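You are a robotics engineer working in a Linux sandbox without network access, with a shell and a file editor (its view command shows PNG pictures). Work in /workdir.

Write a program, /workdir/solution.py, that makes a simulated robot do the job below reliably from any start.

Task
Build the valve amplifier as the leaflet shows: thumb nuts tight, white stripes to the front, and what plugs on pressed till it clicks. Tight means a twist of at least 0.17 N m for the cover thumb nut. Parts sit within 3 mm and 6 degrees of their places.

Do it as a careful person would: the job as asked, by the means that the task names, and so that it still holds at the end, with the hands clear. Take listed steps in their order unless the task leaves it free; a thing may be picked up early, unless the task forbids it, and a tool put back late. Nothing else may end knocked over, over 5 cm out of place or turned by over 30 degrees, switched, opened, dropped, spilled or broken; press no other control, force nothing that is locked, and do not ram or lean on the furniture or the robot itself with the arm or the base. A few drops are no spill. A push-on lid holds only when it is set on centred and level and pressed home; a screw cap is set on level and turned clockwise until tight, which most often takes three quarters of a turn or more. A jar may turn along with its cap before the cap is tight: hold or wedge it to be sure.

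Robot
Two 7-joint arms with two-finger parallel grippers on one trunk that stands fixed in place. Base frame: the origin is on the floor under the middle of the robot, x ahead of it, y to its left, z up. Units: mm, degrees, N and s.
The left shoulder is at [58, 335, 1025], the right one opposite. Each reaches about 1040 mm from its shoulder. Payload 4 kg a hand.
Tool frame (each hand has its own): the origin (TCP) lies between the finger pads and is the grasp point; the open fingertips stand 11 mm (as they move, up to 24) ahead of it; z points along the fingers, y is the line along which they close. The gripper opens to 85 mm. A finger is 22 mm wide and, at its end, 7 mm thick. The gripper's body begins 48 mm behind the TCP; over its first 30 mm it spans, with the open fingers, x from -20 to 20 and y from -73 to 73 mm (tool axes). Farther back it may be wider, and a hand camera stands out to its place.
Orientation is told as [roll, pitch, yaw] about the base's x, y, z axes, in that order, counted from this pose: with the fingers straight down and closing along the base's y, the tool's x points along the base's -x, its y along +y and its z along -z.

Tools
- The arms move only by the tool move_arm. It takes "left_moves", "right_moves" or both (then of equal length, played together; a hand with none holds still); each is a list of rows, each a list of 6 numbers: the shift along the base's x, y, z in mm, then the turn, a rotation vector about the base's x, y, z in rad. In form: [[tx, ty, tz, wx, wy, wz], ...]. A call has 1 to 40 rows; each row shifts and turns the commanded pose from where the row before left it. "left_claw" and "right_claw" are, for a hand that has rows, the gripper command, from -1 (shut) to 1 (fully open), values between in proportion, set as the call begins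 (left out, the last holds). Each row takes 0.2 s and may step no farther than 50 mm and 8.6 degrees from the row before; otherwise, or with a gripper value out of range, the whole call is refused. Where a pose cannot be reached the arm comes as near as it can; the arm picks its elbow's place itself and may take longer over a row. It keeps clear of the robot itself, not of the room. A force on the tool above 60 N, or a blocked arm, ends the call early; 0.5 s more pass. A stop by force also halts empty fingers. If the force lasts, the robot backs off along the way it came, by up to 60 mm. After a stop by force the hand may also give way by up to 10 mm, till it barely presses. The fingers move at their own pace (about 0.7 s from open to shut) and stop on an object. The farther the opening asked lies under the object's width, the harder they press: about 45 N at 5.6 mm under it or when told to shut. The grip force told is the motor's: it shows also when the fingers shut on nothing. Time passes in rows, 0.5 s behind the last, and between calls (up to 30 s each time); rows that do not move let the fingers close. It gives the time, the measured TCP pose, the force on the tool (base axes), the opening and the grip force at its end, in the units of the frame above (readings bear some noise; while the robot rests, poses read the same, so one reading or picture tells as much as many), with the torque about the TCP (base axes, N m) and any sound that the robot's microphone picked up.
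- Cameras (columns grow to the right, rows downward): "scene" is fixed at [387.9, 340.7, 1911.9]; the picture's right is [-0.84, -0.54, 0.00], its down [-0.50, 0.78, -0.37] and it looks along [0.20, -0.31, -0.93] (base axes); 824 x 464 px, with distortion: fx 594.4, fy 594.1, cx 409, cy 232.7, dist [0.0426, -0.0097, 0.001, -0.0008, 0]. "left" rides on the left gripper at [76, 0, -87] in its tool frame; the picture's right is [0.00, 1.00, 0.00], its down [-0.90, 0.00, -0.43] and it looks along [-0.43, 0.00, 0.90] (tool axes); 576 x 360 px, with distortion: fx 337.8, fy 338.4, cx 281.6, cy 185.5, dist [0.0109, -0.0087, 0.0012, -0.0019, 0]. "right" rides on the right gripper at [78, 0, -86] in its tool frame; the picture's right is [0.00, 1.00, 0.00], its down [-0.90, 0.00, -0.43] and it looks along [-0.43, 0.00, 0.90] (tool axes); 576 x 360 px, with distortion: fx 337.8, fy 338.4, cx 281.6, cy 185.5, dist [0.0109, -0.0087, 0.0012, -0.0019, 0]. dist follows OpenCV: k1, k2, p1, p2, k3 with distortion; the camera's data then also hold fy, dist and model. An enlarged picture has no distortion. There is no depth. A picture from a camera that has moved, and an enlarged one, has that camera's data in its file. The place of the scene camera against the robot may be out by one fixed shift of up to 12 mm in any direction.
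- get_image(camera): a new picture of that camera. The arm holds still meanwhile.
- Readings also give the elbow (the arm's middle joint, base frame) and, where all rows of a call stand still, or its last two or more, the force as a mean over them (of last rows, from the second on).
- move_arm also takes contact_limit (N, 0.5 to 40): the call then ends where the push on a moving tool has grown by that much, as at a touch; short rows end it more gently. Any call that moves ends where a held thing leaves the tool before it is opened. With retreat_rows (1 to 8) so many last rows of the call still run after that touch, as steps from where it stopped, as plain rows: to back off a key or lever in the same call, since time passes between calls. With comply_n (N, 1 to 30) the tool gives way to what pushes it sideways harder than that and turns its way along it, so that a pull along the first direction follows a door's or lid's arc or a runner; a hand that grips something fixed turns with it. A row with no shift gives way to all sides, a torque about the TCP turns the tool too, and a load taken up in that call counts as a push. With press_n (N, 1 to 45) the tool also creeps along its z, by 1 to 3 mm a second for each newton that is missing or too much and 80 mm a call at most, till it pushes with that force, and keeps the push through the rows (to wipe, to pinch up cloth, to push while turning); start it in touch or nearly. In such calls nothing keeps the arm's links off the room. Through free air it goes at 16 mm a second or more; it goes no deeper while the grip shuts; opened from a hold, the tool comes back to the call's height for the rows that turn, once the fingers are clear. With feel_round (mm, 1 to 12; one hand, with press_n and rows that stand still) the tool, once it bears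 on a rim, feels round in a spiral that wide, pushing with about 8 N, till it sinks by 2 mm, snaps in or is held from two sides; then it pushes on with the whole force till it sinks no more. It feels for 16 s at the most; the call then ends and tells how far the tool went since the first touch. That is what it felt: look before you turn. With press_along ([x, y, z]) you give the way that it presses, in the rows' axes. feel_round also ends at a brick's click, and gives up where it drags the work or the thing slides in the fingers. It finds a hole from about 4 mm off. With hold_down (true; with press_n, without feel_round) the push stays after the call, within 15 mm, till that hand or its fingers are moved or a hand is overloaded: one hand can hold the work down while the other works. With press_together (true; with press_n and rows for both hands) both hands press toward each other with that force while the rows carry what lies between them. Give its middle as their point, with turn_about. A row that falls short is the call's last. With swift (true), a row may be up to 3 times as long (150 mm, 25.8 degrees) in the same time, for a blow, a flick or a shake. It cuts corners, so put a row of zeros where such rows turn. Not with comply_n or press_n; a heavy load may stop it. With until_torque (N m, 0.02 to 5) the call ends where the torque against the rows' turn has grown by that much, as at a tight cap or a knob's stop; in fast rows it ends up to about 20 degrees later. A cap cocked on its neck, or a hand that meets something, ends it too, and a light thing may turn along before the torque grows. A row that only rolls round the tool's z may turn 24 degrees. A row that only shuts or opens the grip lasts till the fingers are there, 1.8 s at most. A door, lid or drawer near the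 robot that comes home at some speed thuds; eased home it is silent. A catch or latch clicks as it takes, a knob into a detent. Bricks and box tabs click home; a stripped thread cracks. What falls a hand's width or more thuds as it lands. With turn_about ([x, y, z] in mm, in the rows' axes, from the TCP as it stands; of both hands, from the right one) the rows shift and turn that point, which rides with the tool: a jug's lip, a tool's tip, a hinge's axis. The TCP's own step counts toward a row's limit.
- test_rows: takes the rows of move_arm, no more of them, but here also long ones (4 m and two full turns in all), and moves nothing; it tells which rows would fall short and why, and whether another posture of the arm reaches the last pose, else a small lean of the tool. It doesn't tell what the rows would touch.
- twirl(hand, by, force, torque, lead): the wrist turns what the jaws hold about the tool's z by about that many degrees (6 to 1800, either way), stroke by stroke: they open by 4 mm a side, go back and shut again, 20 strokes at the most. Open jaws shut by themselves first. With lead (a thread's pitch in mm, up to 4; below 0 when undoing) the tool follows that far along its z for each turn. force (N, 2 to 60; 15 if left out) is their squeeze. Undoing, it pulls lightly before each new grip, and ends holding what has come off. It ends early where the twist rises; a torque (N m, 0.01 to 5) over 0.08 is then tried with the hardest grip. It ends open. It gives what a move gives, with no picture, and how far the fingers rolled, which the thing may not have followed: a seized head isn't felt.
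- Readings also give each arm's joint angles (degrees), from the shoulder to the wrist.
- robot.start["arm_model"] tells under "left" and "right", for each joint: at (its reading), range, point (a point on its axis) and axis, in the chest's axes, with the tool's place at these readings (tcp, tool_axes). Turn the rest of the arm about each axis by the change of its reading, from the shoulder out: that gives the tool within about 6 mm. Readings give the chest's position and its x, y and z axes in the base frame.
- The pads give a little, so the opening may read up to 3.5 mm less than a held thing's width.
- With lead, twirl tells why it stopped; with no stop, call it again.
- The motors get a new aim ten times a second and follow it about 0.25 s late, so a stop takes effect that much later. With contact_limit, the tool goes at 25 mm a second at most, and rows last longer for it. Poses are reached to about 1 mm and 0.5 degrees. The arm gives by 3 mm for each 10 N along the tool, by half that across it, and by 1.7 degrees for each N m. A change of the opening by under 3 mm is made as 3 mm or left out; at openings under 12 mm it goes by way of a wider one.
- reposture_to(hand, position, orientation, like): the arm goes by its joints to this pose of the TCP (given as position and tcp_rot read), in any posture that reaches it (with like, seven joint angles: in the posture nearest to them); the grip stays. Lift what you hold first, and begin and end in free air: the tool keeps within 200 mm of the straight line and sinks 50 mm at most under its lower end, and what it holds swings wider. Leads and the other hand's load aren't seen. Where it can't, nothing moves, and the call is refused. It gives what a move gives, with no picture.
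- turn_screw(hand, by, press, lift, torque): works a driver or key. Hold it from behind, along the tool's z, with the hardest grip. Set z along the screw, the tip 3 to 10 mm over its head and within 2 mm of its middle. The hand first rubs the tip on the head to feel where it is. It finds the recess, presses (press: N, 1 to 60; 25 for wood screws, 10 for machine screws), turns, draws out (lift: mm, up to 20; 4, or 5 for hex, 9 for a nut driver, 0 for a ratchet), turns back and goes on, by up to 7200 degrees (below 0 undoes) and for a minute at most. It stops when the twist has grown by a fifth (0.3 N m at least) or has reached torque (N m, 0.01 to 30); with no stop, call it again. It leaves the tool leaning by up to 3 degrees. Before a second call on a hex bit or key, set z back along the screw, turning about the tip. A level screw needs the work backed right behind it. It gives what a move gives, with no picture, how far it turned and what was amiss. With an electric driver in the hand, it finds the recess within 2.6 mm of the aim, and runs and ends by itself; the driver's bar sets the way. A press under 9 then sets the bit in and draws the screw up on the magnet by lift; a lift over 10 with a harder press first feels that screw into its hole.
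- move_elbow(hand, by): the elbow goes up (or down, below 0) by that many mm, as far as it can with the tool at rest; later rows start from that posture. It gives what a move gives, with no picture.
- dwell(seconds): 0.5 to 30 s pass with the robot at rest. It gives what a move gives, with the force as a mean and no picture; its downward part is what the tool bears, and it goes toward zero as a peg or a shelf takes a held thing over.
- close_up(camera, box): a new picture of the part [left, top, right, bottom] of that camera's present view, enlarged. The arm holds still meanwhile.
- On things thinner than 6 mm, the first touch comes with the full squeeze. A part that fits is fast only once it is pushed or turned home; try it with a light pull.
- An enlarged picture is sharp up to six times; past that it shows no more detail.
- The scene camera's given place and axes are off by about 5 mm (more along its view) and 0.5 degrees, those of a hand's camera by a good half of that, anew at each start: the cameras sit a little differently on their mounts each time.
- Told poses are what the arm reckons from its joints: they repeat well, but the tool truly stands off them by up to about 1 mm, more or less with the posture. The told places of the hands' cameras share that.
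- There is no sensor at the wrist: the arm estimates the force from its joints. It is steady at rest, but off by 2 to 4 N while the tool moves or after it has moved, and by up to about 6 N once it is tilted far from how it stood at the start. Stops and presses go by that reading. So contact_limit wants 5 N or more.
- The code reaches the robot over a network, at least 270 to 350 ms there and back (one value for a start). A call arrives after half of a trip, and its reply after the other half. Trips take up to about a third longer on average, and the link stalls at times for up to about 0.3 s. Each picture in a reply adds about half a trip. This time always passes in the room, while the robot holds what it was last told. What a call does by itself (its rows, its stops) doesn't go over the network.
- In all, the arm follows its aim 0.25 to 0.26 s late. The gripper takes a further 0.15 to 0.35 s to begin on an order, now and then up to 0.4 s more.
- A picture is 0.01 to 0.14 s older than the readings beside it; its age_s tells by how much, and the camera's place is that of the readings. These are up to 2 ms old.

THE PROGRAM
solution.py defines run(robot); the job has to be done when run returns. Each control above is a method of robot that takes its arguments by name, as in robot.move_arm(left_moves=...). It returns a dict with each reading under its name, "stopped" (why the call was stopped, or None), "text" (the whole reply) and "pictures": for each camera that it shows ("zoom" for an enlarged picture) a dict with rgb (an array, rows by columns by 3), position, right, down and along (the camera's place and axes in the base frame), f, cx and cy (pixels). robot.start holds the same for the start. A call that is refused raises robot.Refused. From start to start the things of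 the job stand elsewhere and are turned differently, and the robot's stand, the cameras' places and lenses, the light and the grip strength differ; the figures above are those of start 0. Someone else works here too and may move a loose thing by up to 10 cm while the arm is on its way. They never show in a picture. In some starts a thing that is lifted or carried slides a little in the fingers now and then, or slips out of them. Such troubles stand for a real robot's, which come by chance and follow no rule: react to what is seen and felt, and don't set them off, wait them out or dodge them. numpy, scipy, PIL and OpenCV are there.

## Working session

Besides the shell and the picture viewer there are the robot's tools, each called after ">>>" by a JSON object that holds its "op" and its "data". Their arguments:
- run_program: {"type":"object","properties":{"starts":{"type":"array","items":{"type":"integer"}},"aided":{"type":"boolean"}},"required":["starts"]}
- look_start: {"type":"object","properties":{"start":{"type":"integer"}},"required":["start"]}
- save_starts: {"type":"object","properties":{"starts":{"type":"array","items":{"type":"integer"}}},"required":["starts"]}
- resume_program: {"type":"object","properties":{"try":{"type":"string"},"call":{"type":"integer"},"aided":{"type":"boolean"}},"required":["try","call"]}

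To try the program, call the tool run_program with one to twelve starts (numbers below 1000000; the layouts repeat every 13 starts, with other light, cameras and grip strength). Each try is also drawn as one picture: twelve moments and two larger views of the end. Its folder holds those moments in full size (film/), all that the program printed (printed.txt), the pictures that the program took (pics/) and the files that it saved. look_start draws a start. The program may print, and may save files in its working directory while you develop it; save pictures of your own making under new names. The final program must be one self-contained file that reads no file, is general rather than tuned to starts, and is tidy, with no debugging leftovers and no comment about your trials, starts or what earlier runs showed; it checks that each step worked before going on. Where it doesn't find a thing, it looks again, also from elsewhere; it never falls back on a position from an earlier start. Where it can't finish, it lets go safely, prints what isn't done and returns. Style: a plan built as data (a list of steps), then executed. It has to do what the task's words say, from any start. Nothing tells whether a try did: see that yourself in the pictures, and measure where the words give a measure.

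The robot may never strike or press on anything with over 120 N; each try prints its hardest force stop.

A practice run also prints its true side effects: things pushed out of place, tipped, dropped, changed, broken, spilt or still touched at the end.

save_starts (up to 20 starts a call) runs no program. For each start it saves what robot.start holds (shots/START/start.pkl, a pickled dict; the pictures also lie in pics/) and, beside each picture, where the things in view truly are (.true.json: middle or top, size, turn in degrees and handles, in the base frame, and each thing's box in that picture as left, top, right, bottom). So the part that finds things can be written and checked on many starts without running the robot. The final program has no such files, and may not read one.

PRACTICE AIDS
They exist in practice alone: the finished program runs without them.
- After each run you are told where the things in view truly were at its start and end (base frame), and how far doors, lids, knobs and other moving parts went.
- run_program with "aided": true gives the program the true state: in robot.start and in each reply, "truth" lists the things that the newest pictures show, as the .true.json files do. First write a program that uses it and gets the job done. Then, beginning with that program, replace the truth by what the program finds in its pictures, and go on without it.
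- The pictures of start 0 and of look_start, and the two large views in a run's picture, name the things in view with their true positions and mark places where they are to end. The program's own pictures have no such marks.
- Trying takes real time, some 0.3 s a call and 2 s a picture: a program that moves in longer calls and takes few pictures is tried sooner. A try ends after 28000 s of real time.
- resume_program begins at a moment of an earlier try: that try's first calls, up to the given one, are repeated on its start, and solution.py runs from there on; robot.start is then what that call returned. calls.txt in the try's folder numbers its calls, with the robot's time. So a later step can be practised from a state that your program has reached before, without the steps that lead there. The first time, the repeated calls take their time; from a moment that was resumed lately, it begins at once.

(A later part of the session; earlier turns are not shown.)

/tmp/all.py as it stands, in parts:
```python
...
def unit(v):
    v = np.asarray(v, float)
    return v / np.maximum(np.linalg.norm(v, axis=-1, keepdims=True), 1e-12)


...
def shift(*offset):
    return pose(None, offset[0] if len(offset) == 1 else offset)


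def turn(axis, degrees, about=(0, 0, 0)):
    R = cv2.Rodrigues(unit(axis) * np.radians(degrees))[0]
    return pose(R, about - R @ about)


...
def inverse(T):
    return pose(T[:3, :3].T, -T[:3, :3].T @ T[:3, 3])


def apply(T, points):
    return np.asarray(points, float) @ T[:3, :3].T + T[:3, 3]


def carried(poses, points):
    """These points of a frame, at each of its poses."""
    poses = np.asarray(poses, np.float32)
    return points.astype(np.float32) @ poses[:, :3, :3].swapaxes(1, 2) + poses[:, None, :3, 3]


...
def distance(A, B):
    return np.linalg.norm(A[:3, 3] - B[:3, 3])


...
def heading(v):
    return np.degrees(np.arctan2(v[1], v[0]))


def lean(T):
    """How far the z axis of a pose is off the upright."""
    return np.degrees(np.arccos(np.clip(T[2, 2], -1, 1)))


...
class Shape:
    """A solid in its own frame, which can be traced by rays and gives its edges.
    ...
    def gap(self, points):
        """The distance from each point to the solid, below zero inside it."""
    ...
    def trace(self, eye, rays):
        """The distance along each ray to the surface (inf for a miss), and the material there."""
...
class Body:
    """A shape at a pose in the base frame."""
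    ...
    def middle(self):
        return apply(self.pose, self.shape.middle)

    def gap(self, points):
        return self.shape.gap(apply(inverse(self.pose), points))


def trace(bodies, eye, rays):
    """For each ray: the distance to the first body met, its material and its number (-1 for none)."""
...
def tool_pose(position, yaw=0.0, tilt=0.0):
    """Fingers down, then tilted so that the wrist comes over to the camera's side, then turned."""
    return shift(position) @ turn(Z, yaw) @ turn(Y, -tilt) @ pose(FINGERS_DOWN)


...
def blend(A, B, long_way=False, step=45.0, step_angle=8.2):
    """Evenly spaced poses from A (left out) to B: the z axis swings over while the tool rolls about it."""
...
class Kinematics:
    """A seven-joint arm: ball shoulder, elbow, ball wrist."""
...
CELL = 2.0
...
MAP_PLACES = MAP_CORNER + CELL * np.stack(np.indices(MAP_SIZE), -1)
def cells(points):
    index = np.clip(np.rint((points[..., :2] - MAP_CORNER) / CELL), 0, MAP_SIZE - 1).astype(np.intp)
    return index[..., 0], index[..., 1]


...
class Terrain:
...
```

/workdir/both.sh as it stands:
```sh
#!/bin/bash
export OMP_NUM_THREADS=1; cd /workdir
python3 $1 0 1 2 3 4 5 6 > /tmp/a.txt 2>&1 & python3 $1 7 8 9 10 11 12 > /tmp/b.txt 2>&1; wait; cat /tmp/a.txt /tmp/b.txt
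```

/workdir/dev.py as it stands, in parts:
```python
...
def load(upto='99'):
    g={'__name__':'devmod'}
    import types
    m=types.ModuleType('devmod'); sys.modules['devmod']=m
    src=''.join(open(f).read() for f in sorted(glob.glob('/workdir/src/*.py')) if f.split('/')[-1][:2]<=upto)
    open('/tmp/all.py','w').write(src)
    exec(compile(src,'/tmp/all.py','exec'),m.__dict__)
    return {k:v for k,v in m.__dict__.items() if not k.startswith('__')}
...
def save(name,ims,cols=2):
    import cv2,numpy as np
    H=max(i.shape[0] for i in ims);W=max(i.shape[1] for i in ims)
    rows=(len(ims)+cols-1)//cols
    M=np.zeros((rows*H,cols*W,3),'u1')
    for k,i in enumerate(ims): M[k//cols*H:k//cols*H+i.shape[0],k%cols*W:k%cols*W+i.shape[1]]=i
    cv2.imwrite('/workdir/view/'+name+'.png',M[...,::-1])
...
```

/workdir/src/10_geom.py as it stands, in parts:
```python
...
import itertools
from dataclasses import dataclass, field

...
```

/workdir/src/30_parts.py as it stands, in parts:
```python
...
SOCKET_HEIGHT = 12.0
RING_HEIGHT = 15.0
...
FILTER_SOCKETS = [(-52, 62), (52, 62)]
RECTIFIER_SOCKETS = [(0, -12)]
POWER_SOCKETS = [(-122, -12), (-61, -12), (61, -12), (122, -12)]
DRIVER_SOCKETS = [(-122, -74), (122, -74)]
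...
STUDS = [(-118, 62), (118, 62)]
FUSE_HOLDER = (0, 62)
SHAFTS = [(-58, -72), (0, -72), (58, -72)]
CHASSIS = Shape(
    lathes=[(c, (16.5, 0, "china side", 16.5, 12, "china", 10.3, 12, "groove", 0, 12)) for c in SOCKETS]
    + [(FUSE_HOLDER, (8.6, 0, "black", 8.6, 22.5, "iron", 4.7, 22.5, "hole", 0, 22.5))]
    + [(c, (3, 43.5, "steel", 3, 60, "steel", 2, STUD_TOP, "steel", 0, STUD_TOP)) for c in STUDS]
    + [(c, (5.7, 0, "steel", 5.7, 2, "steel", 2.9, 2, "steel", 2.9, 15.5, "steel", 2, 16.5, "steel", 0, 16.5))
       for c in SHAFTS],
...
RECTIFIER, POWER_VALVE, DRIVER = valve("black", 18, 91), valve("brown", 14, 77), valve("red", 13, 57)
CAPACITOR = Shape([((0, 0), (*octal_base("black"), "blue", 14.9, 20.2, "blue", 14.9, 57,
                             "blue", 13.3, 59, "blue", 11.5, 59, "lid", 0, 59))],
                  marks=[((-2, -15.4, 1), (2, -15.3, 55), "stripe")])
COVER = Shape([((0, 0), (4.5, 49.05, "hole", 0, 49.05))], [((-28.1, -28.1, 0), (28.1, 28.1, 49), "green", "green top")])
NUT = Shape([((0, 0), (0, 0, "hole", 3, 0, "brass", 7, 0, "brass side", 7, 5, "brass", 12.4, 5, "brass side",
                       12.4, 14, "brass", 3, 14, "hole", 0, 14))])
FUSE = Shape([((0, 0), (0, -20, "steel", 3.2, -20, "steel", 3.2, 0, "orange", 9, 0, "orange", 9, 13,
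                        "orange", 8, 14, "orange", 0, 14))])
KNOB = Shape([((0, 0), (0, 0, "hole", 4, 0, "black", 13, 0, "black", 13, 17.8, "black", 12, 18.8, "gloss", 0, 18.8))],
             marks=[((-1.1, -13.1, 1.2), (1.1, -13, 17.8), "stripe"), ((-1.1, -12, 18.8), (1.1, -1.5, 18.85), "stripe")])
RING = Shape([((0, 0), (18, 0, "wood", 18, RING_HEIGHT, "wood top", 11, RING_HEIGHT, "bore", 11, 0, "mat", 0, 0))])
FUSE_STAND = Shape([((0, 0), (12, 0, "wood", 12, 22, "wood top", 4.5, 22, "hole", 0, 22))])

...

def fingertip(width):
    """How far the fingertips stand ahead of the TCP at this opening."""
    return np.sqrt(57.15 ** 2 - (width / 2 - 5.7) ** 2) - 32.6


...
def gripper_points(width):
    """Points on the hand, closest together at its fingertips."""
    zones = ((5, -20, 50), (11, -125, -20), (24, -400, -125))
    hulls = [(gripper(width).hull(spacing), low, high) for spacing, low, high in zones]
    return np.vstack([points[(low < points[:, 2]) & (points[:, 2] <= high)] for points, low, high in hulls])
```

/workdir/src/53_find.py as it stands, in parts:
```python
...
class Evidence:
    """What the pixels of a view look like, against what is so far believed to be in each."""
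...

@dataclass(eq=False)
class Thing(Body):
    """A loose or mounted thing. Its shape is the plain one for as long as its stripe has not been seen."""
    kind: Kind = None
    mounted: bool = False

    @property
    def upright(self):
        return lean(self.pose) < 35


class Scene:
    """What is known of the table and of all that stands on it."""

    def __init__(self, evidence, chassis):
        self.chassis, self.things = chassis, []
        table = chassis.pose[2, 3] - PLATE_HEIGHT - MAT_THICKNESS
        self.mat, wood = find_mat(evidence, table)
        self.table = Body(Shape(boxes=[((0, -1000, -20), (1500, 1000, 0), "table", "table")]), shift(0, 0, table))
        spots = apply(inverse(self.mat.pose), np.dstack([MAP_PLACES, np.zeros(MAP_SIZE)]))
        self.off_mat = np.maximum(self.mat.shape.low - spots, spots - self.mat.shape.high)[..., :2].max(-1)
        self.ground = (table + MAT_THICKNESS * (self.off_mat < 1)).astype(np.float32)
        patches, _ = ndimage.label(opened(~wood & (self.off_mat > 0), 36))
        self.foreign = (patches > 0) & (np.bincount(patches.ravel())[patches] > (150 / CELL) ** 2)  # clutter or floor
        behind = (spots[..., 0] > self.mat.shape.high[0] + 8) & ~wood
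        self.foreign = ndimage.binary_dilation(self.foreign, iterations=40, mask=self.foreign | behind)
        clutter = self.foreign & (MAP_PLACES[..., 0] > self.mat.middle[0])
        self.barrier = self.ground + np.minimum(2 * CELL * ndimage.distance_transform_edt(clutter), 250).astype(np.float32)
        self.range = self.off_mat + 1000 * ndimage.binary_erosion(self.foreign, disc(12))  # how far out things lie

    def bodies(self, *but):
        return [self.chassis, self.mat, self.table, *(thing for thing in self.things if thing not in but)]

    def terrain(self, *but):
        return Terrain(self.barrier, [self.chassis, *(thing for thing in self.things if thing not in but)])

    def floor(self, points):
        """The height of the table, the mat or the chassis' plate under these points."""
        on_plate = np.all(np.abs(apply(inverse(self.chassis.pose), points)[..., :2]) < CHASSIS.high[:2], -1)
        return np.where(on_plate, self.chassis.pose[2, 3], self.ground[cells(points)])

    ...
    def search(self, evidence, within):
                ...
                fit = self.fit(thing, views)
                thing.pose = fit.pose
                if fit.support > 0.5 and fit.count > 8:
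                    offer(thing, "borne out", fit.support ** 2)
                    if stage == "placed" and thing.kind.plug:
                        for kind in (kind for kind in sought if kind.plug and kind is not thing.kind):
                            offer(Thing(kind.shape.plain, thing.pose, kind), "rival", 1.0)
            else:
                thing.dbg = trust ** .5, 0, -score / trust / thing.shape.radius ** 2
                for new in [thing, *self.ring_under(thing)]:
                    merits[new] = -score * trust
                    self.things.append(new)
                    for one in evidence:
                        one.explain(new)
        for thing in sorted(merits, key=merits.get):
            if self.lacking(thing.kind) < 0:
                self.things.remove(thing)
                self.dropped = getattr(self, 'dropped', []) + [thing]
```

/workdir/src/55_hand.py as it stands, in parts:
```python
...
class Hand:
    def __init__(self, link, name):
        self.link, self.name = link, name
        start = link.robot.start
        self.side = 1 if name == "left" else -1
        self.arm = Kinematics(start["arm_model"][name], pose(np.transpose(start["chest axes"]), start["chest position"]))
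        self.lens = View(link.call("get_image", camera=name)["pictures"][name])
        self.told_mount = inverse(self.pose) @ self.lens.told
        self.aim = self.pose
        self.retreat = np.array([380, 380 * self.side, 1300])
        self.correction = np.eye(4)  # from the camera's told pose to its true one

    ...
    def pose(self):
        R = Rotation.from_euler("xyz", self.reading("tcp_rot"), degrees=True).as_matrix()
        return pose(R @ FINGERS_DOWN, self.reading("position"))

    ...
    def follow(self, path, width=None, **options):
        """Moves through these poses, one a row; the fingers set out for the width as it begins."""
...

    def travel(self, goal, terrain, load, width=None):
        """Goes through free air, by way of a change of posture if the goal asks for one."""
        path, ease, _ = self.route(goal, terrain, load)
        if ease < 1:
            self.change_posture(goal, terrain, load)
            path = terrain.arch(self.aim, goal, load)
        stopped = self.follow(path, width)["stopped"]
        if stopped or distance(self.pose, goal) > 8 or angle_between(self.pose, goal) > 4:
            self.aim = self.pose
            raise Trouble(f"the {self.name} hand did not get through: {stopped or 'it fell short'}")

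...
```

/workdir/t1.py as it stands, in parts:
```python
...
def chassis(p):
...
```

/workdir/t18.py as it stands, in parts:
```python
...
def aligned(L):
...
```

```bash
cd /workdir && python3 - <<'E'
import re
p='src/30_parts.py'; s=open(p).read()
a=s.index('@dataclass(eq=False)\nclass Kind'); b=s.index('def fingertip')
new='''@dataclass(eq=False)
class Kind:
    """A kind of thing: its shape, how it comes to rest, and how it goes onto the chassis."""
    name: str
    shape: Shape
    count: int
    radius: float = 0.0  # of the drum on which it lies on its side
    seats: tuple = ()  # its poses on the chassis
    entry: float = 0.0  # how high over its seat it stands if it misses
    home: float = 0.0  # how high over its seat it stands if it has gone in but is not yet fast
    period: int = 15  # the least turn after which it looks the same, as far as the planner cares
    plug: bool = False  # stands upright only in a ring
    clicks: bool = True

    @property
    def least_gain(self):
        return 1.5 * self.shape.radius ** 2

    def standing(self, yaw=0.0):
        return turn(Z, yaw) @ shift(0, 0, RING_HEIGHT if self.plug else FUSE_STAND.high[2] * (self.shape is FUSE))

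    def lying(self, yaw):
        return shift(0, 0, self.radius) @ turn(Z, yaw) @ turn(Y, 90) @ shift(-self.shape.middle[2] * Z)

    def rests(self):
        """Its poses on level ground, with its middle over the origin."""
        if self.shape is COVER:
            return [self.standing(yaw) for yaw in range(0, 90, 15)]
        on_its_head = [shift(self.shape.high[2] * Z) @ turn(Y, 180)] * (self.shape is FUSE)
        return [self.standing(), *on_its_head, *(self.lying(yaw) for yaw in range(0, 360, 15) if self.radius)]


def seats(places, height):
    return tuple(shift(x, y, height) for x, y in places)


def plug_kind(name, shape, radius, sockets):
    return Kind(name, shape, len(sockets), radius, seats(sockets, SOCKET_HEIGHT), 12, 2.5, period=360, plug=True)


KINDS = {kind.name: kind for kind in (
    Kind("cover", COVER, 2, 28.1, seats(STUDS, 0), entry=44, period=90, clicks=False),
    Kind("thumb nut", NUT, 2, 12.2, seats(STUDS, 49), entry=12, home=6, clicks=False),
    Kind("fuse carrier", FUSE, 1, 9, seats([FUSE_HOLDER], 22.5), entry=20, home=2.5),
    plug_kind("capacitor", CAPACITOR, 15.1, FILTER_SOCKETS),
    plug_kind("rectifier", RECTIFIER, 17.5, RECTIFIER_SOCKETS),
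    plug_kind("power valve", POWER_VALVE, 15, POWER_SOCKETS),
    plug_kind("driver valve", DRIVER, 15, DRIVER_SOCKETS),
    Kind("knob", KNOB, 3, 13, seats(SHAFTS, 3), entry=13.5, home=1.7, period=360),
    Kind("ring", RING, 9), Kind("fuse stand", FUSE_STAND, 1))}


'''
s=s[:a]+new+s[b:]
s=s.replace('''FUSE_STAND = Shape([((0, 0), (12, 0, "wood", 12, 22, "wood top", 4.5, 22, "hole", 0, 22))])''','''FUSE_STAND = Shape([((0, 0), (11.8, 0, "wood", 11.8, 21, "wood top", 4.5, 21, "hole", 0, 21))])''')
open(p,'w').write(s)
p='src/53_find.py'; s=open(p).read()
s=s.replace("                thing.dbg = trust ** .5, 0, -score / trust / thing.shape.radius ** 2\n","")
s=s.replace("                self.dropped = getattr(self, 'dropped', []) + [thing]\n","")
open(p,'w').write(s)
E
cat > src/57_plan.py <<'E'


# ---------------------------------------------------------------------------
# Planning: with which hand and grasp, and by way of which resting places
# ---------------------------------------------------------------------------

AZIMUTHS = np.array([turn(Z, yaw) for yaw in range(0, 360, 15)])
TILTS = (0, 10, 20, 30, 38, 45, 52, 60, 75, 90, 105, 120, 135, 150, 165, 180)
MARGINS = {1.5: 12.0, 3: 5.0, 5: 1.5, 9: 0.0}  # free room around the hand, and what it costs to have no more
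MOVE_COST = 10.0


@dataclass(eq=False)
class Holds:
    """Ways to hold a thing: the tool's pose in its frame, its width between the fingers, and a cost."""
    poses: np.ndarray
    widths: np.ndarray
    costs: np.ndarray


def fingers_at(height, depth, tilt, width):
    """The tool's pose with the middle of its fingertips at this height, and this far past a thing's axis."""
    return tool_pose((depth * np.sign(tilt), 0, height), 0, tilt) @ shift(0, 0, -fingertip(width))


@functools.lru_cache(maxsize=None)
def holds_of(kind):
    """The holds across a part's axis that have a good line of contact and keep the rest of the hand off it."""
    shape, found = kind.shape.plain, []
    axis = np.outer(np.arange(shape.low[2], shape.high[2], 0.5) + 0.25, Z)
    radii = 5000 - shape.trace(5000 * Y, unit(axis - 5000 * Y))[0]
    length = shape.high[2]
    for tilt in sorted({sign * tilt for tilt in TILTS for sign in (1, -1)} - {-180}):
        sine, cosine = np.abs([np.sin(np.radians(tilt)), np.cos(np.radians(tilt))])
        depth = min(12 * sine, kind.radius - 2 - 11 * cosine) if sine > 0.45 else 6 * sine
        for height in np.arange(2.5, length, 7.5 if length > 30 else 1.5):
            spots = apply(inverse(fingers_at(height, depth, tilt, 0) @ shift(0, 0, fingertip(0))), axis)
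            covered = radii * (np.abs(spots[:, 0]) < 10.5) * (np.abs(spots[:, 2] + 19) < 18.5)
            width, contact = round(2 * covered.max()), 0.5 * np.sum(covered > covered.max() - 0.7)
            T = fingers_at(height, depth, tilt, width)
            if width > 1.6 * kind.radius and contact >= min(0.28 * length, 12):
                if shape.gap(apply(T, gripper_points(width + 2))).min() > 0:
                    found.append((T, width, 5 * (1 - min(contact / min(length, 22), 1))))
    return Holds(*map(np.array, zip(*found)))


def opening_for(width, margin):
    return int(width + 2 * min(margin + 1, 8))


@functools.lru_cache(maxsize=None)
def closing_points(width, opening):
    """Points on the hand as it closes from an opening to a width."""
    closed = gripper_points(width)
    return np.vstack([gripper_points(opening), closed[closed[:, 2] > fingertip(width) - 4]])


def margins(tools, widths, terrain):
    """The free room around the hand at each of these poses; 0 where there is too little."""
    free = np.zeros(len(tools))
    for width in np.unique(widths):
        left = np.flatnonzero(widths == width)
        for margin in MARGINS:
            points = closing_points(int(width), opening_for(width, margin))
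            for some in (points[::9], points):
                left = left[~terrain.depth(carried(tools[left], some), margin).any(1)]
            free[left] = margin
    return free


@dataclass(eq=False)
class Place:
    """Where a thing is or may go: its pose, and what takes it there (the chassis, a ring, or just the ground)."""
    pose: np.ndarray
    holder: Body = None
    entry: float = 0.0
    home: float = 0.0


class Access:
    """What it costs to hold a thing at a place, by hand, hold and azimuth."""

    def __init__(self, hands, kind, holds, place, terrain, steepest=61):
        self.place, self.frame = place, place.pose
        if 45 < lean(place.pose) < 135 and kind.shape is not COVER:  # a round thing on its side: begin with level jaws
            self.frame = place.pose @ turn(Z, heading(place.pose[2, :2]))
        self.tools = shift(place.home * Z) @ self.frame @ AZIMUTHS @ holds.poses[:, None]
        tilt = np.degrees(np.arccos(np.clip(-self.tools[..., 2, 2], -1, 1)))
        slope = np.degrees(np.arcsin(np.minimum(np.abs(self.tools[..., 2, 1]), 1)))
        across = np.abs(self.tools[..., :3, 1] @ place.pose[:3, :2]).max(-1)
        hold, azimuth = np.nonzero((tilt < steepest) & (slope < 25) & ((across > 0.999) | (kind.shape is not COVER)))
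        self.margins = np.zeros(tilt.shape)
        self.margins[hold, azimuth] = margins(self.tools[hold, azimuth], holds.widths[hold], terrain)
        free = self.margins > 0
        cost = np.interp(self.margins, list(MARGINS), list(MARGINS.values())) + (tilt / 25) ** 2 + (slope / 12) ** 2
        self.costs = np.full((len(hands), *tilt.shape), np.inf)
        for costs, hand in zip(self.costs, hands) if free.any() else ():
            ease = hand.arm.postures(shift(50 * Z) @ self.tools[free])[1].max((0, 2))
            costs[free] = np.where(ease > 8, (cost + holds.costs[:, None] / 2)[free] + np.maximum(28 - ease, 0) / 4, np.inf)
        self.least = self.costs.min(2)


@dataclass(eq=False)
class Move:
    """One pick and place."""
    cost: float
    thing: Thing
    hand: Hand
    grasp: np.ndarray  # the tool's pose in the thing's frame
    width: int
    margin: float  # free room at the pick
    place: Place
    goal: np.ndarray  # the thing's pose there


class Planner:
    def __init__(self, scene, hands):
        self.scene, self.hands = scene, hands

    def resting_places(self, thing, terrain):
        """Empty rings for a plug, and roomy spots on the mat to stand it or lay it on."""
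        scene, kind = self.scene, thing.kind
        holders = [other for other in scene.things if other.shape is (RING if kind.plug else FUSE_STAND)]
        others = [other for other in scene.things if other is not thing and other.kind.seats and other.upright]
        upright = [Place(holder.pose @ kind.standing(), holder, -kind.shape.low[2]) for holder in holders
                   if kind.shape.low[2] < 0 and all(distance(holder.pose, other.pose) > 30 for other in others)]
        bare = (terrain.things == 0) & (scene.off_mat < 25)
        room = np.minimum(CELL * ndimage.distance_transform_edt(bare), 75) * (scene.off_mat < -kind.shape.radius)
        merit = (room > kind.shape.radius + 6) * (room - 0.04 * np.linalg.norm(MAP_PLACES - [550, 0], axis=2) + 100)
        lying = []
        for count in range(6):
            if merit.max() > 0:
                spot = MAP_PLACES.reshape(-1, 2)[merit.argmax()]
                merit[np.linalg.norm(MAP_PLACES - spot, axis=2) < 110] = 0
                ground = shift(*spot, scene.ground.max())
                upright += [Place(ground)] * int(kind.shape.low[2] == 0)
                lying += [Place(ground @ kind.lying(yaw)) for yaw in range(0, 360, 90) if count < 3]
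        return upright, lying

    def best_move(self, thing, holds, source, target, period, hands):
        """The cheapest move between two accesses, with the arm's whole way tried out. It may cost no end."""
        turns = 15 * np.subtract.outer(*[np.arange(len(AZIMUTHS))] * 2)
        costs = source.costs[..., None] + target.costs[:, :, None] + np.where(turns % period, np.inf, 0)
        for hand, cost in zip(hands, costs):
            to_pick = np.einsum("haij,ij->ha", source.tools[..., :3, :3], hand.aim[:3, :3])[..., None]
            to_place = np.einsum("haij,hbij->hab", source.tools[..., :3, :3], target.tools[..., :3, :3])
            cost += sum(np.arccos(np.clip((trace_ - 1) / 2, -1, 1)) for trace_ in (to_pick, to_place)) / 2 + hand.parked
        best = Move(np.inf, *[None] * 7)
        for _ in range(10):
            number, hold, pick, put = np.unravel_index(costs.argmin(), costs.shape)
            cost, hand = costs[number, hold, pick, put], hands[number]
            if cost >= best.cost:
                break
            near = [np.arange(i - 1, i + 2) % len(AZIMUTHS) for i in (pick, put)]
            costs[number][np.ix_(holds.poses[:, 2, 2] * 0 == 0, *near)] += 4
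            costs[number, hold, pick, put] = np.inf
            tools = source.tools[hold, pick], target.tools[hold, put]
            cost += hand.strain(*tools)
            if cost < best.cost:
                grasp = inverse(thing.pose) @ tools[0]
                goal = shift(-target.place.home * Z) @ tools[1] @ inverse(grasp)
                best = Move(cost, thing, hand, grasp, int(holds.widths[hold]), source.margins[hold, pick], target.place, goal)
        return best

    def next_move(self, thing, seat):
        """The first move of the cheapest way by which a thing gets to a seat, or (with no seat) just aside."""
        kind, holds, terrain = thing.kind, holds_of(thing.kind), self.scene.terrain(thing)

        def access(place, steepest=61):
            return Access(self.hands, kind, holds, place, terrain, steepest)

        def step_cost(a, b):
            return (a.least + b.least).min() + MOVE_COST

        source, best = access(Place(thing.pose)), Move(np.inf, *[None] * 7)
        if source.least.min() == np.inf:
            return best
        end = seat and access(seat, 41 if kind.period == 360 else 61)
        if end and (thing.upright or kind.period < 360):
            period = kind.period if thing.shape is kind.shape else 15
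            best = self.best_move(thing, holds, source, end, period, self.hands)
            if best.cost < 22:
                return best
        upright, lying = self.resting_places(thing, terrain)
        onward = {rest: step_cost(rest, end) if end else 0 for rest in map(access, upright)}
        if min((step_cost(source, rest) + cost for rest, cost in onward.items()), default=np.inf) > 70 < best.cost:
            onward |= {rest: min((step_cost(rest, then) + cost for then, cost in onward.items()), default=np.inf)
                       for rest in map(access, lying)}
        ways = {rest: cost for rest, cost in onward.items() if distance(rest.place.pose, thing.pose) > 30
                or not (thing.upright and lean(rest.place.pose) < 35)}
        for rest in sorted(ways, key=lambda rest: step_cost(source, rest) + ways[rest])[:2]:
            move = self.best_move(thing, holds, source, rest, 15, self.hands)
            move.cost += ways[rest]
            best = min(best, move, key=lambda move: move.cost)
        return best
E
python3 - <<'E'
p='/workdir/src/55_hand.py'; s=open(p).read()
s=s.replace('''    def travel(self, goal''','''    def strain(self, pick, put):
        """A cost for the way to a pick and on to a put: for long rolls, changes of posture and joint stops."""
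        cost, joints, here = 0.0, self.joints, self.aim
        for goal, posture_cost in ((pick, 4), (put, 25)):
            over = shift(70 * Z) @ goal
            ways = ((blend(here, over, long_way, 70, 15), long_way) for long_way in (False, True))
            for path, long_way in ways:
                reached, ease = self.arm.follow(joints, [*path, goal, over])
                if ease > 5:
                    cost += 1.5 * long_way + max(15 - ease, 0) / 3
                    break
            else:
                postures, ease = self.arm.postures([over])
                cost, reached = cost + posture_cost, postures.reshape(-1, 7)[ease.argmax()]
            joints, here = reached, over
        return cost

    def travel(self, goal''')
s=s.replace('''        self.retreat = np''','''        self.parked = False
        self.retreat = np''')
open(p,'w').write(s)
E
cat > t30.py <<'E'
from t18 import *
class FakeHand(Hand):
    def __init__(s,name,start):
        s.name=name; s.side=1 if name=='left' else -1
        s.arm=Kinematics(start['arm_model'][name],pose(np.transpose(start["chest axes"]), start["chest position"]))
        s.aim=tool_pose((400,500*s.side,1080),180,-10); s.parked=False
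        q,e=s.arm.postures([s.aim]); q=q.reshape(-1,7); e=e.ravel()-abs(q[:,6])/3; s.q=q[e.argmax()]
    @property
    def joints(s): return s.q
def scene(L):
    f=f'data/scene{L}.pkl'
    import os
    if not os.path.exists(f):
        VV,V,ch,tr=aligned(L); S=Scene([Evidence(v) for v in V],ch)
        pickle.dump({k:v for k,v in S.__dict__.items() if isinstance(v,np.ndarray)},open(f,'wb'))
    S=Scene.__new__(Scene); S.__dict__.update(pickle.load(open(f,'rb')))
    F=pickle.load(open(f'data/found{L}.pkl','rb')); S.chassis=Body(CHASSIS,F[-1][1])
    S.things=[Thing(KINDS[m].shape.plain,T,KINDS[m]) for m,T in F[:-1]]
    return S
def tl(T): return f"{np.degrees(np.arccos(-T[2,2])):.0f}"
if __name__=='__main__':
  st=pickle.load(open('shots/1/start.pkl','rb')); H=[FakeHand(n,st) for n in ('left','right')]
  t=time.time(); print({k.name:len(holds_of(k).poses) for k in KINDS.values() if k.seats},time.time()-t)
  for L in map(int,sys.argv[1:]):
    S=scene(L); P=Planner(S,H); rng=np.random.default_rng(L); out=[]; t0=time.time()
    for t in S.things:
        if t.upright and t.kind.period==360:
            t.shape=t.kind.shape; t.pose=t.pose@turn(Z,(rng.uniform(-40,40) if t.kind.plug else rng.uniform(0,360))-90-heading(t.pose[:3,0]))
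    for k in KINDS.values():
        for seat in k.seats:
            place=Place(S.chassis.pose@seat,S.chassis,k.entry,k.home)
            for _ in range(4):
                c=sorted([t for t in S.things if t.kind is k and not t.mounted],key=lambda t:not t.upright)
                for t in c:
                    m=P.next_move(t,place)
                    if m.cost<np.inf: break
                else: out.append(f'**{k.name} FAIL at {t.middle.round()}**'); t.mounted=True; t.pose=place.pose; break
                out.append(f"{k.name[:3]}{'' if m.place is place else '>'+str(m.goal[:2,3].round())+('L' if lean(m.goal)>45 else '')}:{m.hand.name[0]}{m.cost:.0f}({tl(t.pose@m.grasp)}/{tl(m.goal@m.grasp)} m{m.margin:.0f})")
                t.pose=m.goal; t.shape=k.shape if t.upright else k.shape.plain
                if m.place is place: t.mounted=True; break
    print(L,round(time.time()-t0),' '.join(out),flush=True)
E
./both.sh t30.py
```

```text
{'cover': 164, 'thumb nut': 184, 'fuse carrier': 177, 'capacitor': 202, 'rectifier': 206, 'power valve': 60, 'driver valve': 109, 'knob': 283} 2.950709104537964
0 10 cov:r7(20/20 m9) cov:r6(10/10 m9) thu:r4(20/20 m9) thu:r2(0/0 m9) **fuse carrier FAIL at [ 816. -388.  769.]** cap:l2(20/20 m9) cap:l3(20/20 m9) rec:l1(10/10 m9) pow:r9(38/38 m5) pow>[735. 145.]:l41(38/38 m5) pow:l22(38/38 m5) pow:r16(38/38 m3) pow:r9(38/38 m5) dri:l1(0/0 m9) dri:l1(10/10 m9) kno:r6(10/10 m5) kno:r2(0/0 m9) kno:r3(10/10 m9)
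/workdir/t30.py:20: RuntimeWarning: invalid value encountered in arccos
  def tl(T): return f"{np.degrees(np.arccos(-T[2,2])):.0f}"
1 11 cov:r11(38/38 m9) cov:r6(10/10 m9) thu:r7(30/30 m9) thu:r3(20/20 m9) **fuse carrier FAIL at [ 813. -491.  759.]** cap:l2(20/20 m9) cap:r6(38/38 m9) rec:l2(20/20 m9) pow:l9(38/38 m5) pow:l24(38/38 m5) pow:l11(38/38 m5) pow:r9(38/38 m5) dri:l1(0/0 m9) dri:l2(20/20 m9) kno:r4(10/10 m9) kno:r3(1/0 m9) kno>[ 705. -258.]L:r32(2/nan m9) kno>[ 586. -258.]:l24(52/38 m9) kno:r4(nan/0 m9)
2 7 cov:l6(30/30 m9) cov:r3(10/10 m9) thu:r8(30/30 m9) thu:r5(20/20 m9) fus:r17(38/52 m9) cap:l3(20/20 m9) **capacitor FAIL at [713. 220. 775.]** rec:l2(20/20 m9) pow:l10(38/38 m5) pow:l24(38/38 m5) pow:r11(38/38 m5) pow:r9(38/38 m5) dri:l1(0/0 m9) dri:l2(20/20 m9) kno:r4(11/10 m9) kno:r4(15/10 m9) kno:r5(11/10 m9)
3 6 cov:l9(38/38 m9) cov:r4(7/20 m9) thu:l7(20/20 m9) thu:r5(20/20 m9) fus:r16(45/45 m9) cap:l3(20/20 m9) cap>[735. 245.]:r23(42/45 m9) cap:l5(30/30 m9) rec:l0(10/10 m9) pow:l9(38/38 m5) pow:r21(38/38 m5) pow:r11(38/38 m5) pow:l10(38/38 m5) dri:l1(0/0 m9) dri:l1(10/10 m9) kno:r4(20/20 m9) kno:r3(0/0 m9) kno:r5(18/10 m9)
4 8 cov:r9(38/38 m9) cov:r4(23/20 m9) thu:r7(30/30 m9) thu:r5(20/20 m9) fus:r14(45/45 m9) cap:l3(20/20 m9) cap:l3(30/30 m9) rec:l2(10/10 m9) pow:r9(38/38 m5) pow:l21(38/38 m5) pow:l11(38/38 m5) pow:r9(38/38 m5) dri:l1(0/0 m9) dri:l2(20/20 m9) kno:r8(3/0 m9) kno>[ 586. -258.]:r17(13/20 m9) kno:r2(0/0 m9) kno:r14(10/10 m5)
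5 7 cov:r13(38/38 m9) cov:r6(11/10 m9) thu:r8(30/30 m9) thu:r3(20/20 m9) fus:r16(56/45 m9) cap:l2(20/20 m9) **capacitor FAIL at [586. 304. 775.]** rec:l2(10/10 m9) pow:l9(38/38 m5) pow:l23(38/38 m5) pow:r10(38/38 m5) pow:r10(38/38 m5) dri:l1(0/0 m9) dri:l2(20/20 m9) kno:r3(7/10 m9) kno:r3(20/20 m9) kno:r4(0/0 m9)
6 6 cov:r13(38/38 m9) cov:r7(19/20 m9) thu:r7(30/30 m9) thu:r4(20/20 m9) fus:r13(45/45 m9) **capacitor FAIL at [712. 167. 776.]** **capacitor FAIL at [620. 333. 776.]** rec:l1(20/20 m9) pow:r12(38/38 m3) pow:r21(38/38 m5) pow:r22(38/38 m2) pow>[ 618. -260.]L:l52(37/38 m3) pow>[575. 334.]:l30(52/38 m9) pow:r9(38/38 m5) dri:l1(0/0 m9) dri:l2(20/20 m9) kno:r6(20/20 m9) kno:r5(10/10 m9) kno:r4(9/10 m9)
{'cover': 164, 'thumb nut': 184, 'fuse carrier': 177, 'capacitor': 202, 'rectifier': 206, 'power valve': 60, 'driver valve': 109, 'knob': 283} 2.921215057373047
7 15 cov:r8(37/38 m9) cov:r4(18/20 m9) thu:r8(30/30 m9) thu:r5(20/20 m9) fus:r13(44/45 m9) cap>[576. 334.]:l35(28/60 m2) cap:l3(20/20 m9) cap>[576. 334.]:l24(28/60 m9) cap:r6(38/38 m9) rec:l1(20/20 m9) pow:l10(38/38 m5) pow:l24(38/38 m3) pow:r9(38/38 m5) pow:l12(38/38 m5) dri:l1(0/0 m9) dri:l2(20/20 m9) kno:r5(20/20 m9) kno:r3(0/0 m9) kno>[ 586. -260.]:r24(45/45 m9) kno:r3(0/0 m9)
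8 10 cov:r6(10/10 m9) cov:r7(20/20 m9) thu:r3(10/10 m9) thu:r4(10/10 m9) fus:r33(30/60 m9) cap:l2(0/0 m9) cap>[572. 384.]:l47(33/60 m2) cap:l1(0/0 m9) rec:l2(0/0 m9) pow>[572. 384.]:l30(38/38 m5) pow>[733. 244.]:l30(38/38 m5) pow>[731. 314.]:l30(38/38 m5) pow>[733. 244.]:l30(38/38 m5) pow:l25(38/38 m5) pow:l16(38/38 m3) pow>[572. 384.]:l29(38/38 m5) pow:l10(38/38 m5) dri:l5(20/20 m9) dri:l4(10/10 m9) kno:r5(10/10 m9) kno:r5(8/10 m5) kno>[ 582. -208.]:r26(36/52 m9) kno:l6(10/10 m9)
9 7 cov:r11(38/38 m9) cov:r7(12/10 m9) thu:r8(30/30 m9) thu:r4(20/20 m9) **fuse carrier FAIL at [ 617. -430.  758.]** cap>[574. 336.]:l28(30/60 m9) cap:l2(20/20 m9) **capacitor FAIL at [692. 181. 776.]** rec:l1(10/10 m9) pow:r12(38/38 m3) pow:l21(38/38 m5) pow:l20(38/38 m2) pow:r9(38/38 m5) dri:l1(0/0 m9) dri:l2(20/20 m9) kno:r3(10/10 m9) kno:r1(1/0 m9) kno:r7(10/10 m9)
10 8 cov:r7(20/20 m9) cov:r6(10/10 m9) thu:r5(20/20 m9) thu:r4(0/0 m5) **fuse carrier FAIL at [ 655. -378.  770.]** cap>[575. 334.]:r27(29/60 m3) cap:l10(30/30 m5) cap>[ 586. -373.]L:r43(31/30 m2) cap>[735. 195.]:r18(45/45 m9) cap:l4(20/20 m9) rec:l3(20/20 m9) pow:l10(38/38 m5) pow:l30(38/38 m3) pow:l10(38/38 m5) pow:l10(38/38 m5) dri:l4(30/30 m9) dri:l1(0/0 m9) kno:l7(30/30 m9) kno:r5(9/10 m9) kno:r3(0/0 m9)
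11 8 cov:r9(38/38 m9) cov:r3(10/10 m9) thu:r6(30/30 m9) thu:r5(20/20 m9) fus:r15(52/45 m9) cap:l3(20/20 m9) cap>[576. 334.]:l27(45/45 m3) cap:l4(30/30 m9) rec:l2(20/20 m9) pow:l10(38/38 m5) pow>[576. 334.]:l41(38/38 m5) pow:l25(38/38 m5) pow:l21(38/38 m2) pow:r9(38/38 m5) dri:l0(0/0 m9) dri:l2(20/20 m9) kno:r10(20/20 m5) kno:r8(20/20 m9) kno:r5(0/0 m9)
12 8 cov:r9(45/45 m9) cov:r5(28/20 m9) thu:r10(38/38 m9) thu:r5(20/20 m9) fus:r30(30/60 m3) cap:l2(20/20 m9) cap>[574. 384.]:l30(29/60 m9) cap:l4(20/20 m9) rec:l0(10/10 m9) pow:l9(38/38 m5) pow:l26(38/38 m5) pow:l16(38/38 m3) **power valve FAIL at [705. 296. 776.]** dri:l1(0/0 m9) dri:l1(10/10 m9) kno:r5(10/10 m9) kno:r4(20/20 m9) kno:r3(1/0 m9)
```

```bash
cd /workdir && python3 - <<'E'
p='src/57_plan.py'; s=open(p).read()
a=s.index('    for tilt in sorted({sign'); b=s.index('    return Holds(')
s=s[:a]+'''    for tilt in sorted({sign * tilt for tilt in TILTS for sign in (1, -1)} - {-180}):
        sine, cosine = np.abs([np.sin(np.radians(tilt)), np.cos(np.radians(tilt))])
        deepest = min(12 * sine, kind.radius - 1.7 - 11 * cosine)  # a lying thing has the ground behind it
        depths = [deepest, deepest - 2.2, deepest - 4.4] if sine > 0.45 else [6 * sine]
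        for depth, height in itertools.product(depths, np.arange(lowest, length, 6.0 if length > 30 else 2.0)):
            spots = apply(inverse(fingers_at(height, depth, tilt, 0) @ shift(0, 0, fingertip(0))), axis)
            inset = np.minimum(11 - np.abs(spots[:, 0]), 19 - np.abs(spots[:, 2] + 19))
            covered = radii * (inset > 0.5)
            width, touching = round(2 * covered.max()), covered > covered.max() - 0.7
            contact, T = 0.5 * touching.sum(), fingers_at(height, depth, tilt, width)
            bare_pins = kind.plug and width < 1.6 * kind.radius
            if width > 5 and not bare_pins and contact >= min(0.28 * length, 12) and inset[touching].max() > 2.2:
                if shape.gap(apply(T, gripper_points(width + 3))).min() > -0.2:
                    shallow = max(5 - inset[touching].max(), 0)
                    found.append((T, width, 5 * (1 - min(contact / min(length, 22), 1)) + shallow + 4 * (width < 10)))
'''+s[b:]
s=s.replace("    length = shape.high[2]\n","    length, lowest = shape.high[2], 2.5 + (0 if kind.plug else shape.low[2])\n")
s=s.replace('''    def next_move(self, thing, seat):
        """The first move of the cheapest way by which a thing gets to a seat, or (with no seat) just aside."""''','''    def clearing_move(self, thing):
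        """A move that takes a neighbour out of the way of a thing that can hardly be gripped."""
        def difficulty(absent, moved=()):
            terrain = self.scene.terrain(thing, *absent, extra=moved)
            return Access(self.hands, thing.kind, holds_of(thing.kind), Place(thing.pose), terrain).least.min()

        near = sorted((other for other in self.scene.things if other.kind.seats and not other.mounted and other is not thing),
                      key=lambda other: np.linalg.norm(other.middle - thing.middle))[:5]
        enough = min(difficulty(near) + 6, difficulty([]) - 3)
        for other in reversed(list(near)):
            if difficulty([one for one in near if one is not other]) < enough:
                near.remove(other)
        if difficulty(near) >= enough:
            return NO_MOVE
        moves = (self.next_move(other, None, lambda T: difficulty(near, [Body(other.shape, T)]) < enough + 2) for other in near)
        return min(moves, key=lambda move: move.cost, default=NO_MOVE)

    def next_move(self, thing, seat, allowed=lambda T: True):
        """The first move of the cheapest way by which a thing gets to a seat, or (with no seat) just aside."""''')
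s=s.replace("Move(np.inf, *[None] * 7)","NO_MOVE").replace("class Planner:","NO_MOVE = Move(np.inf, *[None] * 7)\n\n\nclass Planner:")
s=s.replace("        upright, lying = self.resting_places(thing, terrain)\n","        upright, lying = ([place for place in places if allowed(place.pose)] for places in self.resting_places(thing, terrain))\n")
s=s.replace('''            move.cost += ways[rest]
            best = min(best, move, key=lambda move: move.cost)''','''            best = min(best, replace(move, cost=move.cost + ways[rest]), key=lambda move: move.cost)''')
s=s.replace('''min((step_cost(rest, then) + cost for then, cost in onward.items()), default=np.inf)
''','''min((step_cost(rest, then) + cost for then, cost in onward.items()), default=np.inf) if end else 25
''')
open(p,'w').write(s)
p='src/10_geom.py'; s=open(p).read(); s=s.replace("import dataclass, field","import dataclass, replace"); open(p,'w').write(s)
p='src/53_find.py'; s=open(p).read()
s=s.replace('''    def terrain(self, *but):
        return Terrain(self.barrier, [self.chassis, *(thing for thing in self.things if thing not in but)])''','''    def terrain(self, *but, extra=()):
        return Terrain(self.barrier, [self.chassis, *extra, *(thing for thing in self.things if thing not in but)])''')
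open(p,'w').write(s)
p='t30.py'; s=open(p).read()
s=s.replace("""                    if m.cost<np.inf: break
                else:""","""                    if m.cost<np.inf and m.margin>2: break
                    m2=P.clearing_move(t)
                    if m2.cost<np.inf: m=m2; t=m.thing; out.append('CLEAR'); break
                    if m.cost<np.inf: break
                else:""").replace("range(4)","range(6)").replace('f"{k.name[:3]}{','f"{t.kind.name[:3]}{').replace("t.shape=k.shape if t.upright else k.shape.plain","t.shape=t.kind.shape if t.upright else t.kind.shape.plain").replace("np.arccos(-T[2,2])","np.arccos(min(1,-T[2,2]))")
s=s.replace("""out.append(f"{t.kind""","""(m.cost>12 or m.margin<5) and out.append(f"{t.kind""")
open(p,'w').write(s)
E
./both.sh t30.py
```

```text
{'cover': 512, 'thumb nut': 313, 'fuse carrier': 613, 'capacitor': 636, 'rectifier': 664, 'power valve': 546, 'driver valve': 346, 'knob': 543} 4.966857671737671
0 24 **fuse carrier FAIL at [ 816. -388.  769.]**
1 23 fus>[ 803. -258.]L:r50(21/15 m9) fus:r16(45/45 m9) kno>[ 586. -258.]:r31(43/52 m3)
2 25 fus:r19(38/52 m9) CLEAR cap>[655. 196.]:r25(45/45 m5)
3 18 fus:r18(45/45 m9) cap>[574. 385.]:r23(27/60 m9)
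4 19 fus:r14(45/45 m9) kno>[ 586. -258.]:r17(13/20 m9) kno:r13(10/10 m5)
5 23 fus:r17(39/60 m9) cap>[818. 203.]L:l69(16/21 m3) cap>[574. 335.]:l38(40/52 m2)
6 37 cov:r13(38/38 m9) fus:r15(52/38 m9) CLEAR cap>[656. 335.]:l31(32/60 m3) cap>[ 609. -260.]L:l49(15/15 m3) cap>[735. 194.]:l24(52/38 m9) pow>[575. 265.]:l40(40/52 m3)
{'cover': 512, 'thumb nut': 313, 'fuse carrier': 613, 'capacitor': 636, 'rectifier': 664, 'power valve': 546, 'driver valve': 346, 'knob': 543} 4.86183500289917
7 28 fus:r13(44/45 m9) cap>[576. 334.]:l28(32/60 m5) cap>[576. 334.]:l24(28/60 m9) kno>[ 586. -260.]:r24(45/45 m9)
8 23 fus:r33(30/60 m9) cap>[572. 384.]:l37(33/60 m2) kno>[ 582. -208.]:r26(36/52 m9)
9 30 fus>[ 614. -261.]L:r65(15/0 m2) fus:r13(45/45 m9) CLEAR cap>[ 614. -281.]L:l50(14/21 m2) cap>[734. 196.]:r22(30/60 m9) cap>[654. 196.]:l27(38/52 m9)
10 27 fus>[ 586. -353.]L:r45(0/0 m5) fus:r13(45/45 m9) cap>[575. 334.]:r24(29/60 m5) cap>[ 586. -373.]L:r35(34/30 m5) cap>[735. 195.]:r18(45/45 m9)
11 17 fus:r17(52/45 m9) cap>[576. 334.]:l24(47/45 m9) kno:r11(0/0 m3)
12 29 fus:r32(30/60 m2) cap>[574. 384.]:l30(29/60 m9) pow>[574. 384.]:l22(29/60 m9)
```

```bash
cd /workdir && export OMP_NUM_THREADS=1 && cat > t31.py <<'E'
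from t30 import *
st=pickle.load(open('shots/1/start.pkl','rb')); H=[FakeHand(n,st) for n in ('left','right')]
ims=[]
for L in (0,5,9,6):
    S=scene(L); T=S.terrain(); m=np.maximum(T.things,T.ground)
    im=cv2.applyColorMap(np.clip((m-745)*2.2,0,255).astype('u1'),cv2.COLORMAP_JET)[::-1,::-1,::-1][50:330,60:700]
    ims.append(cv2.resize(im,None,fx=1.4,fy=1.4))
    if L==0:
        f=[t for t in S.things if t.kind.name=='fuse carrier'][0]; S.things=[t for t in S.things if t.kind.name not in('cover','thumb nut')]
        A=Access(H,f.kind,holds_of(f.kind),Place(f.pose),S.terrain(f)); print((A.margins>0).sum(),np.isfinite(A.costs).sum(),f.pose,S.ground[cells(f.middle)],S.barrier[cells(f.middle)])
save('a',ims,2)
E
python3 t31.py
```

```text
643 82 [[   0.      1.      0.09  815.96]
 [  -0.      0.09   -1.   -390.78]
 [  -1.      0.      0.    769.19]
 [   0.      0.      0.      1.  ]] 760.17834 760.17834
```

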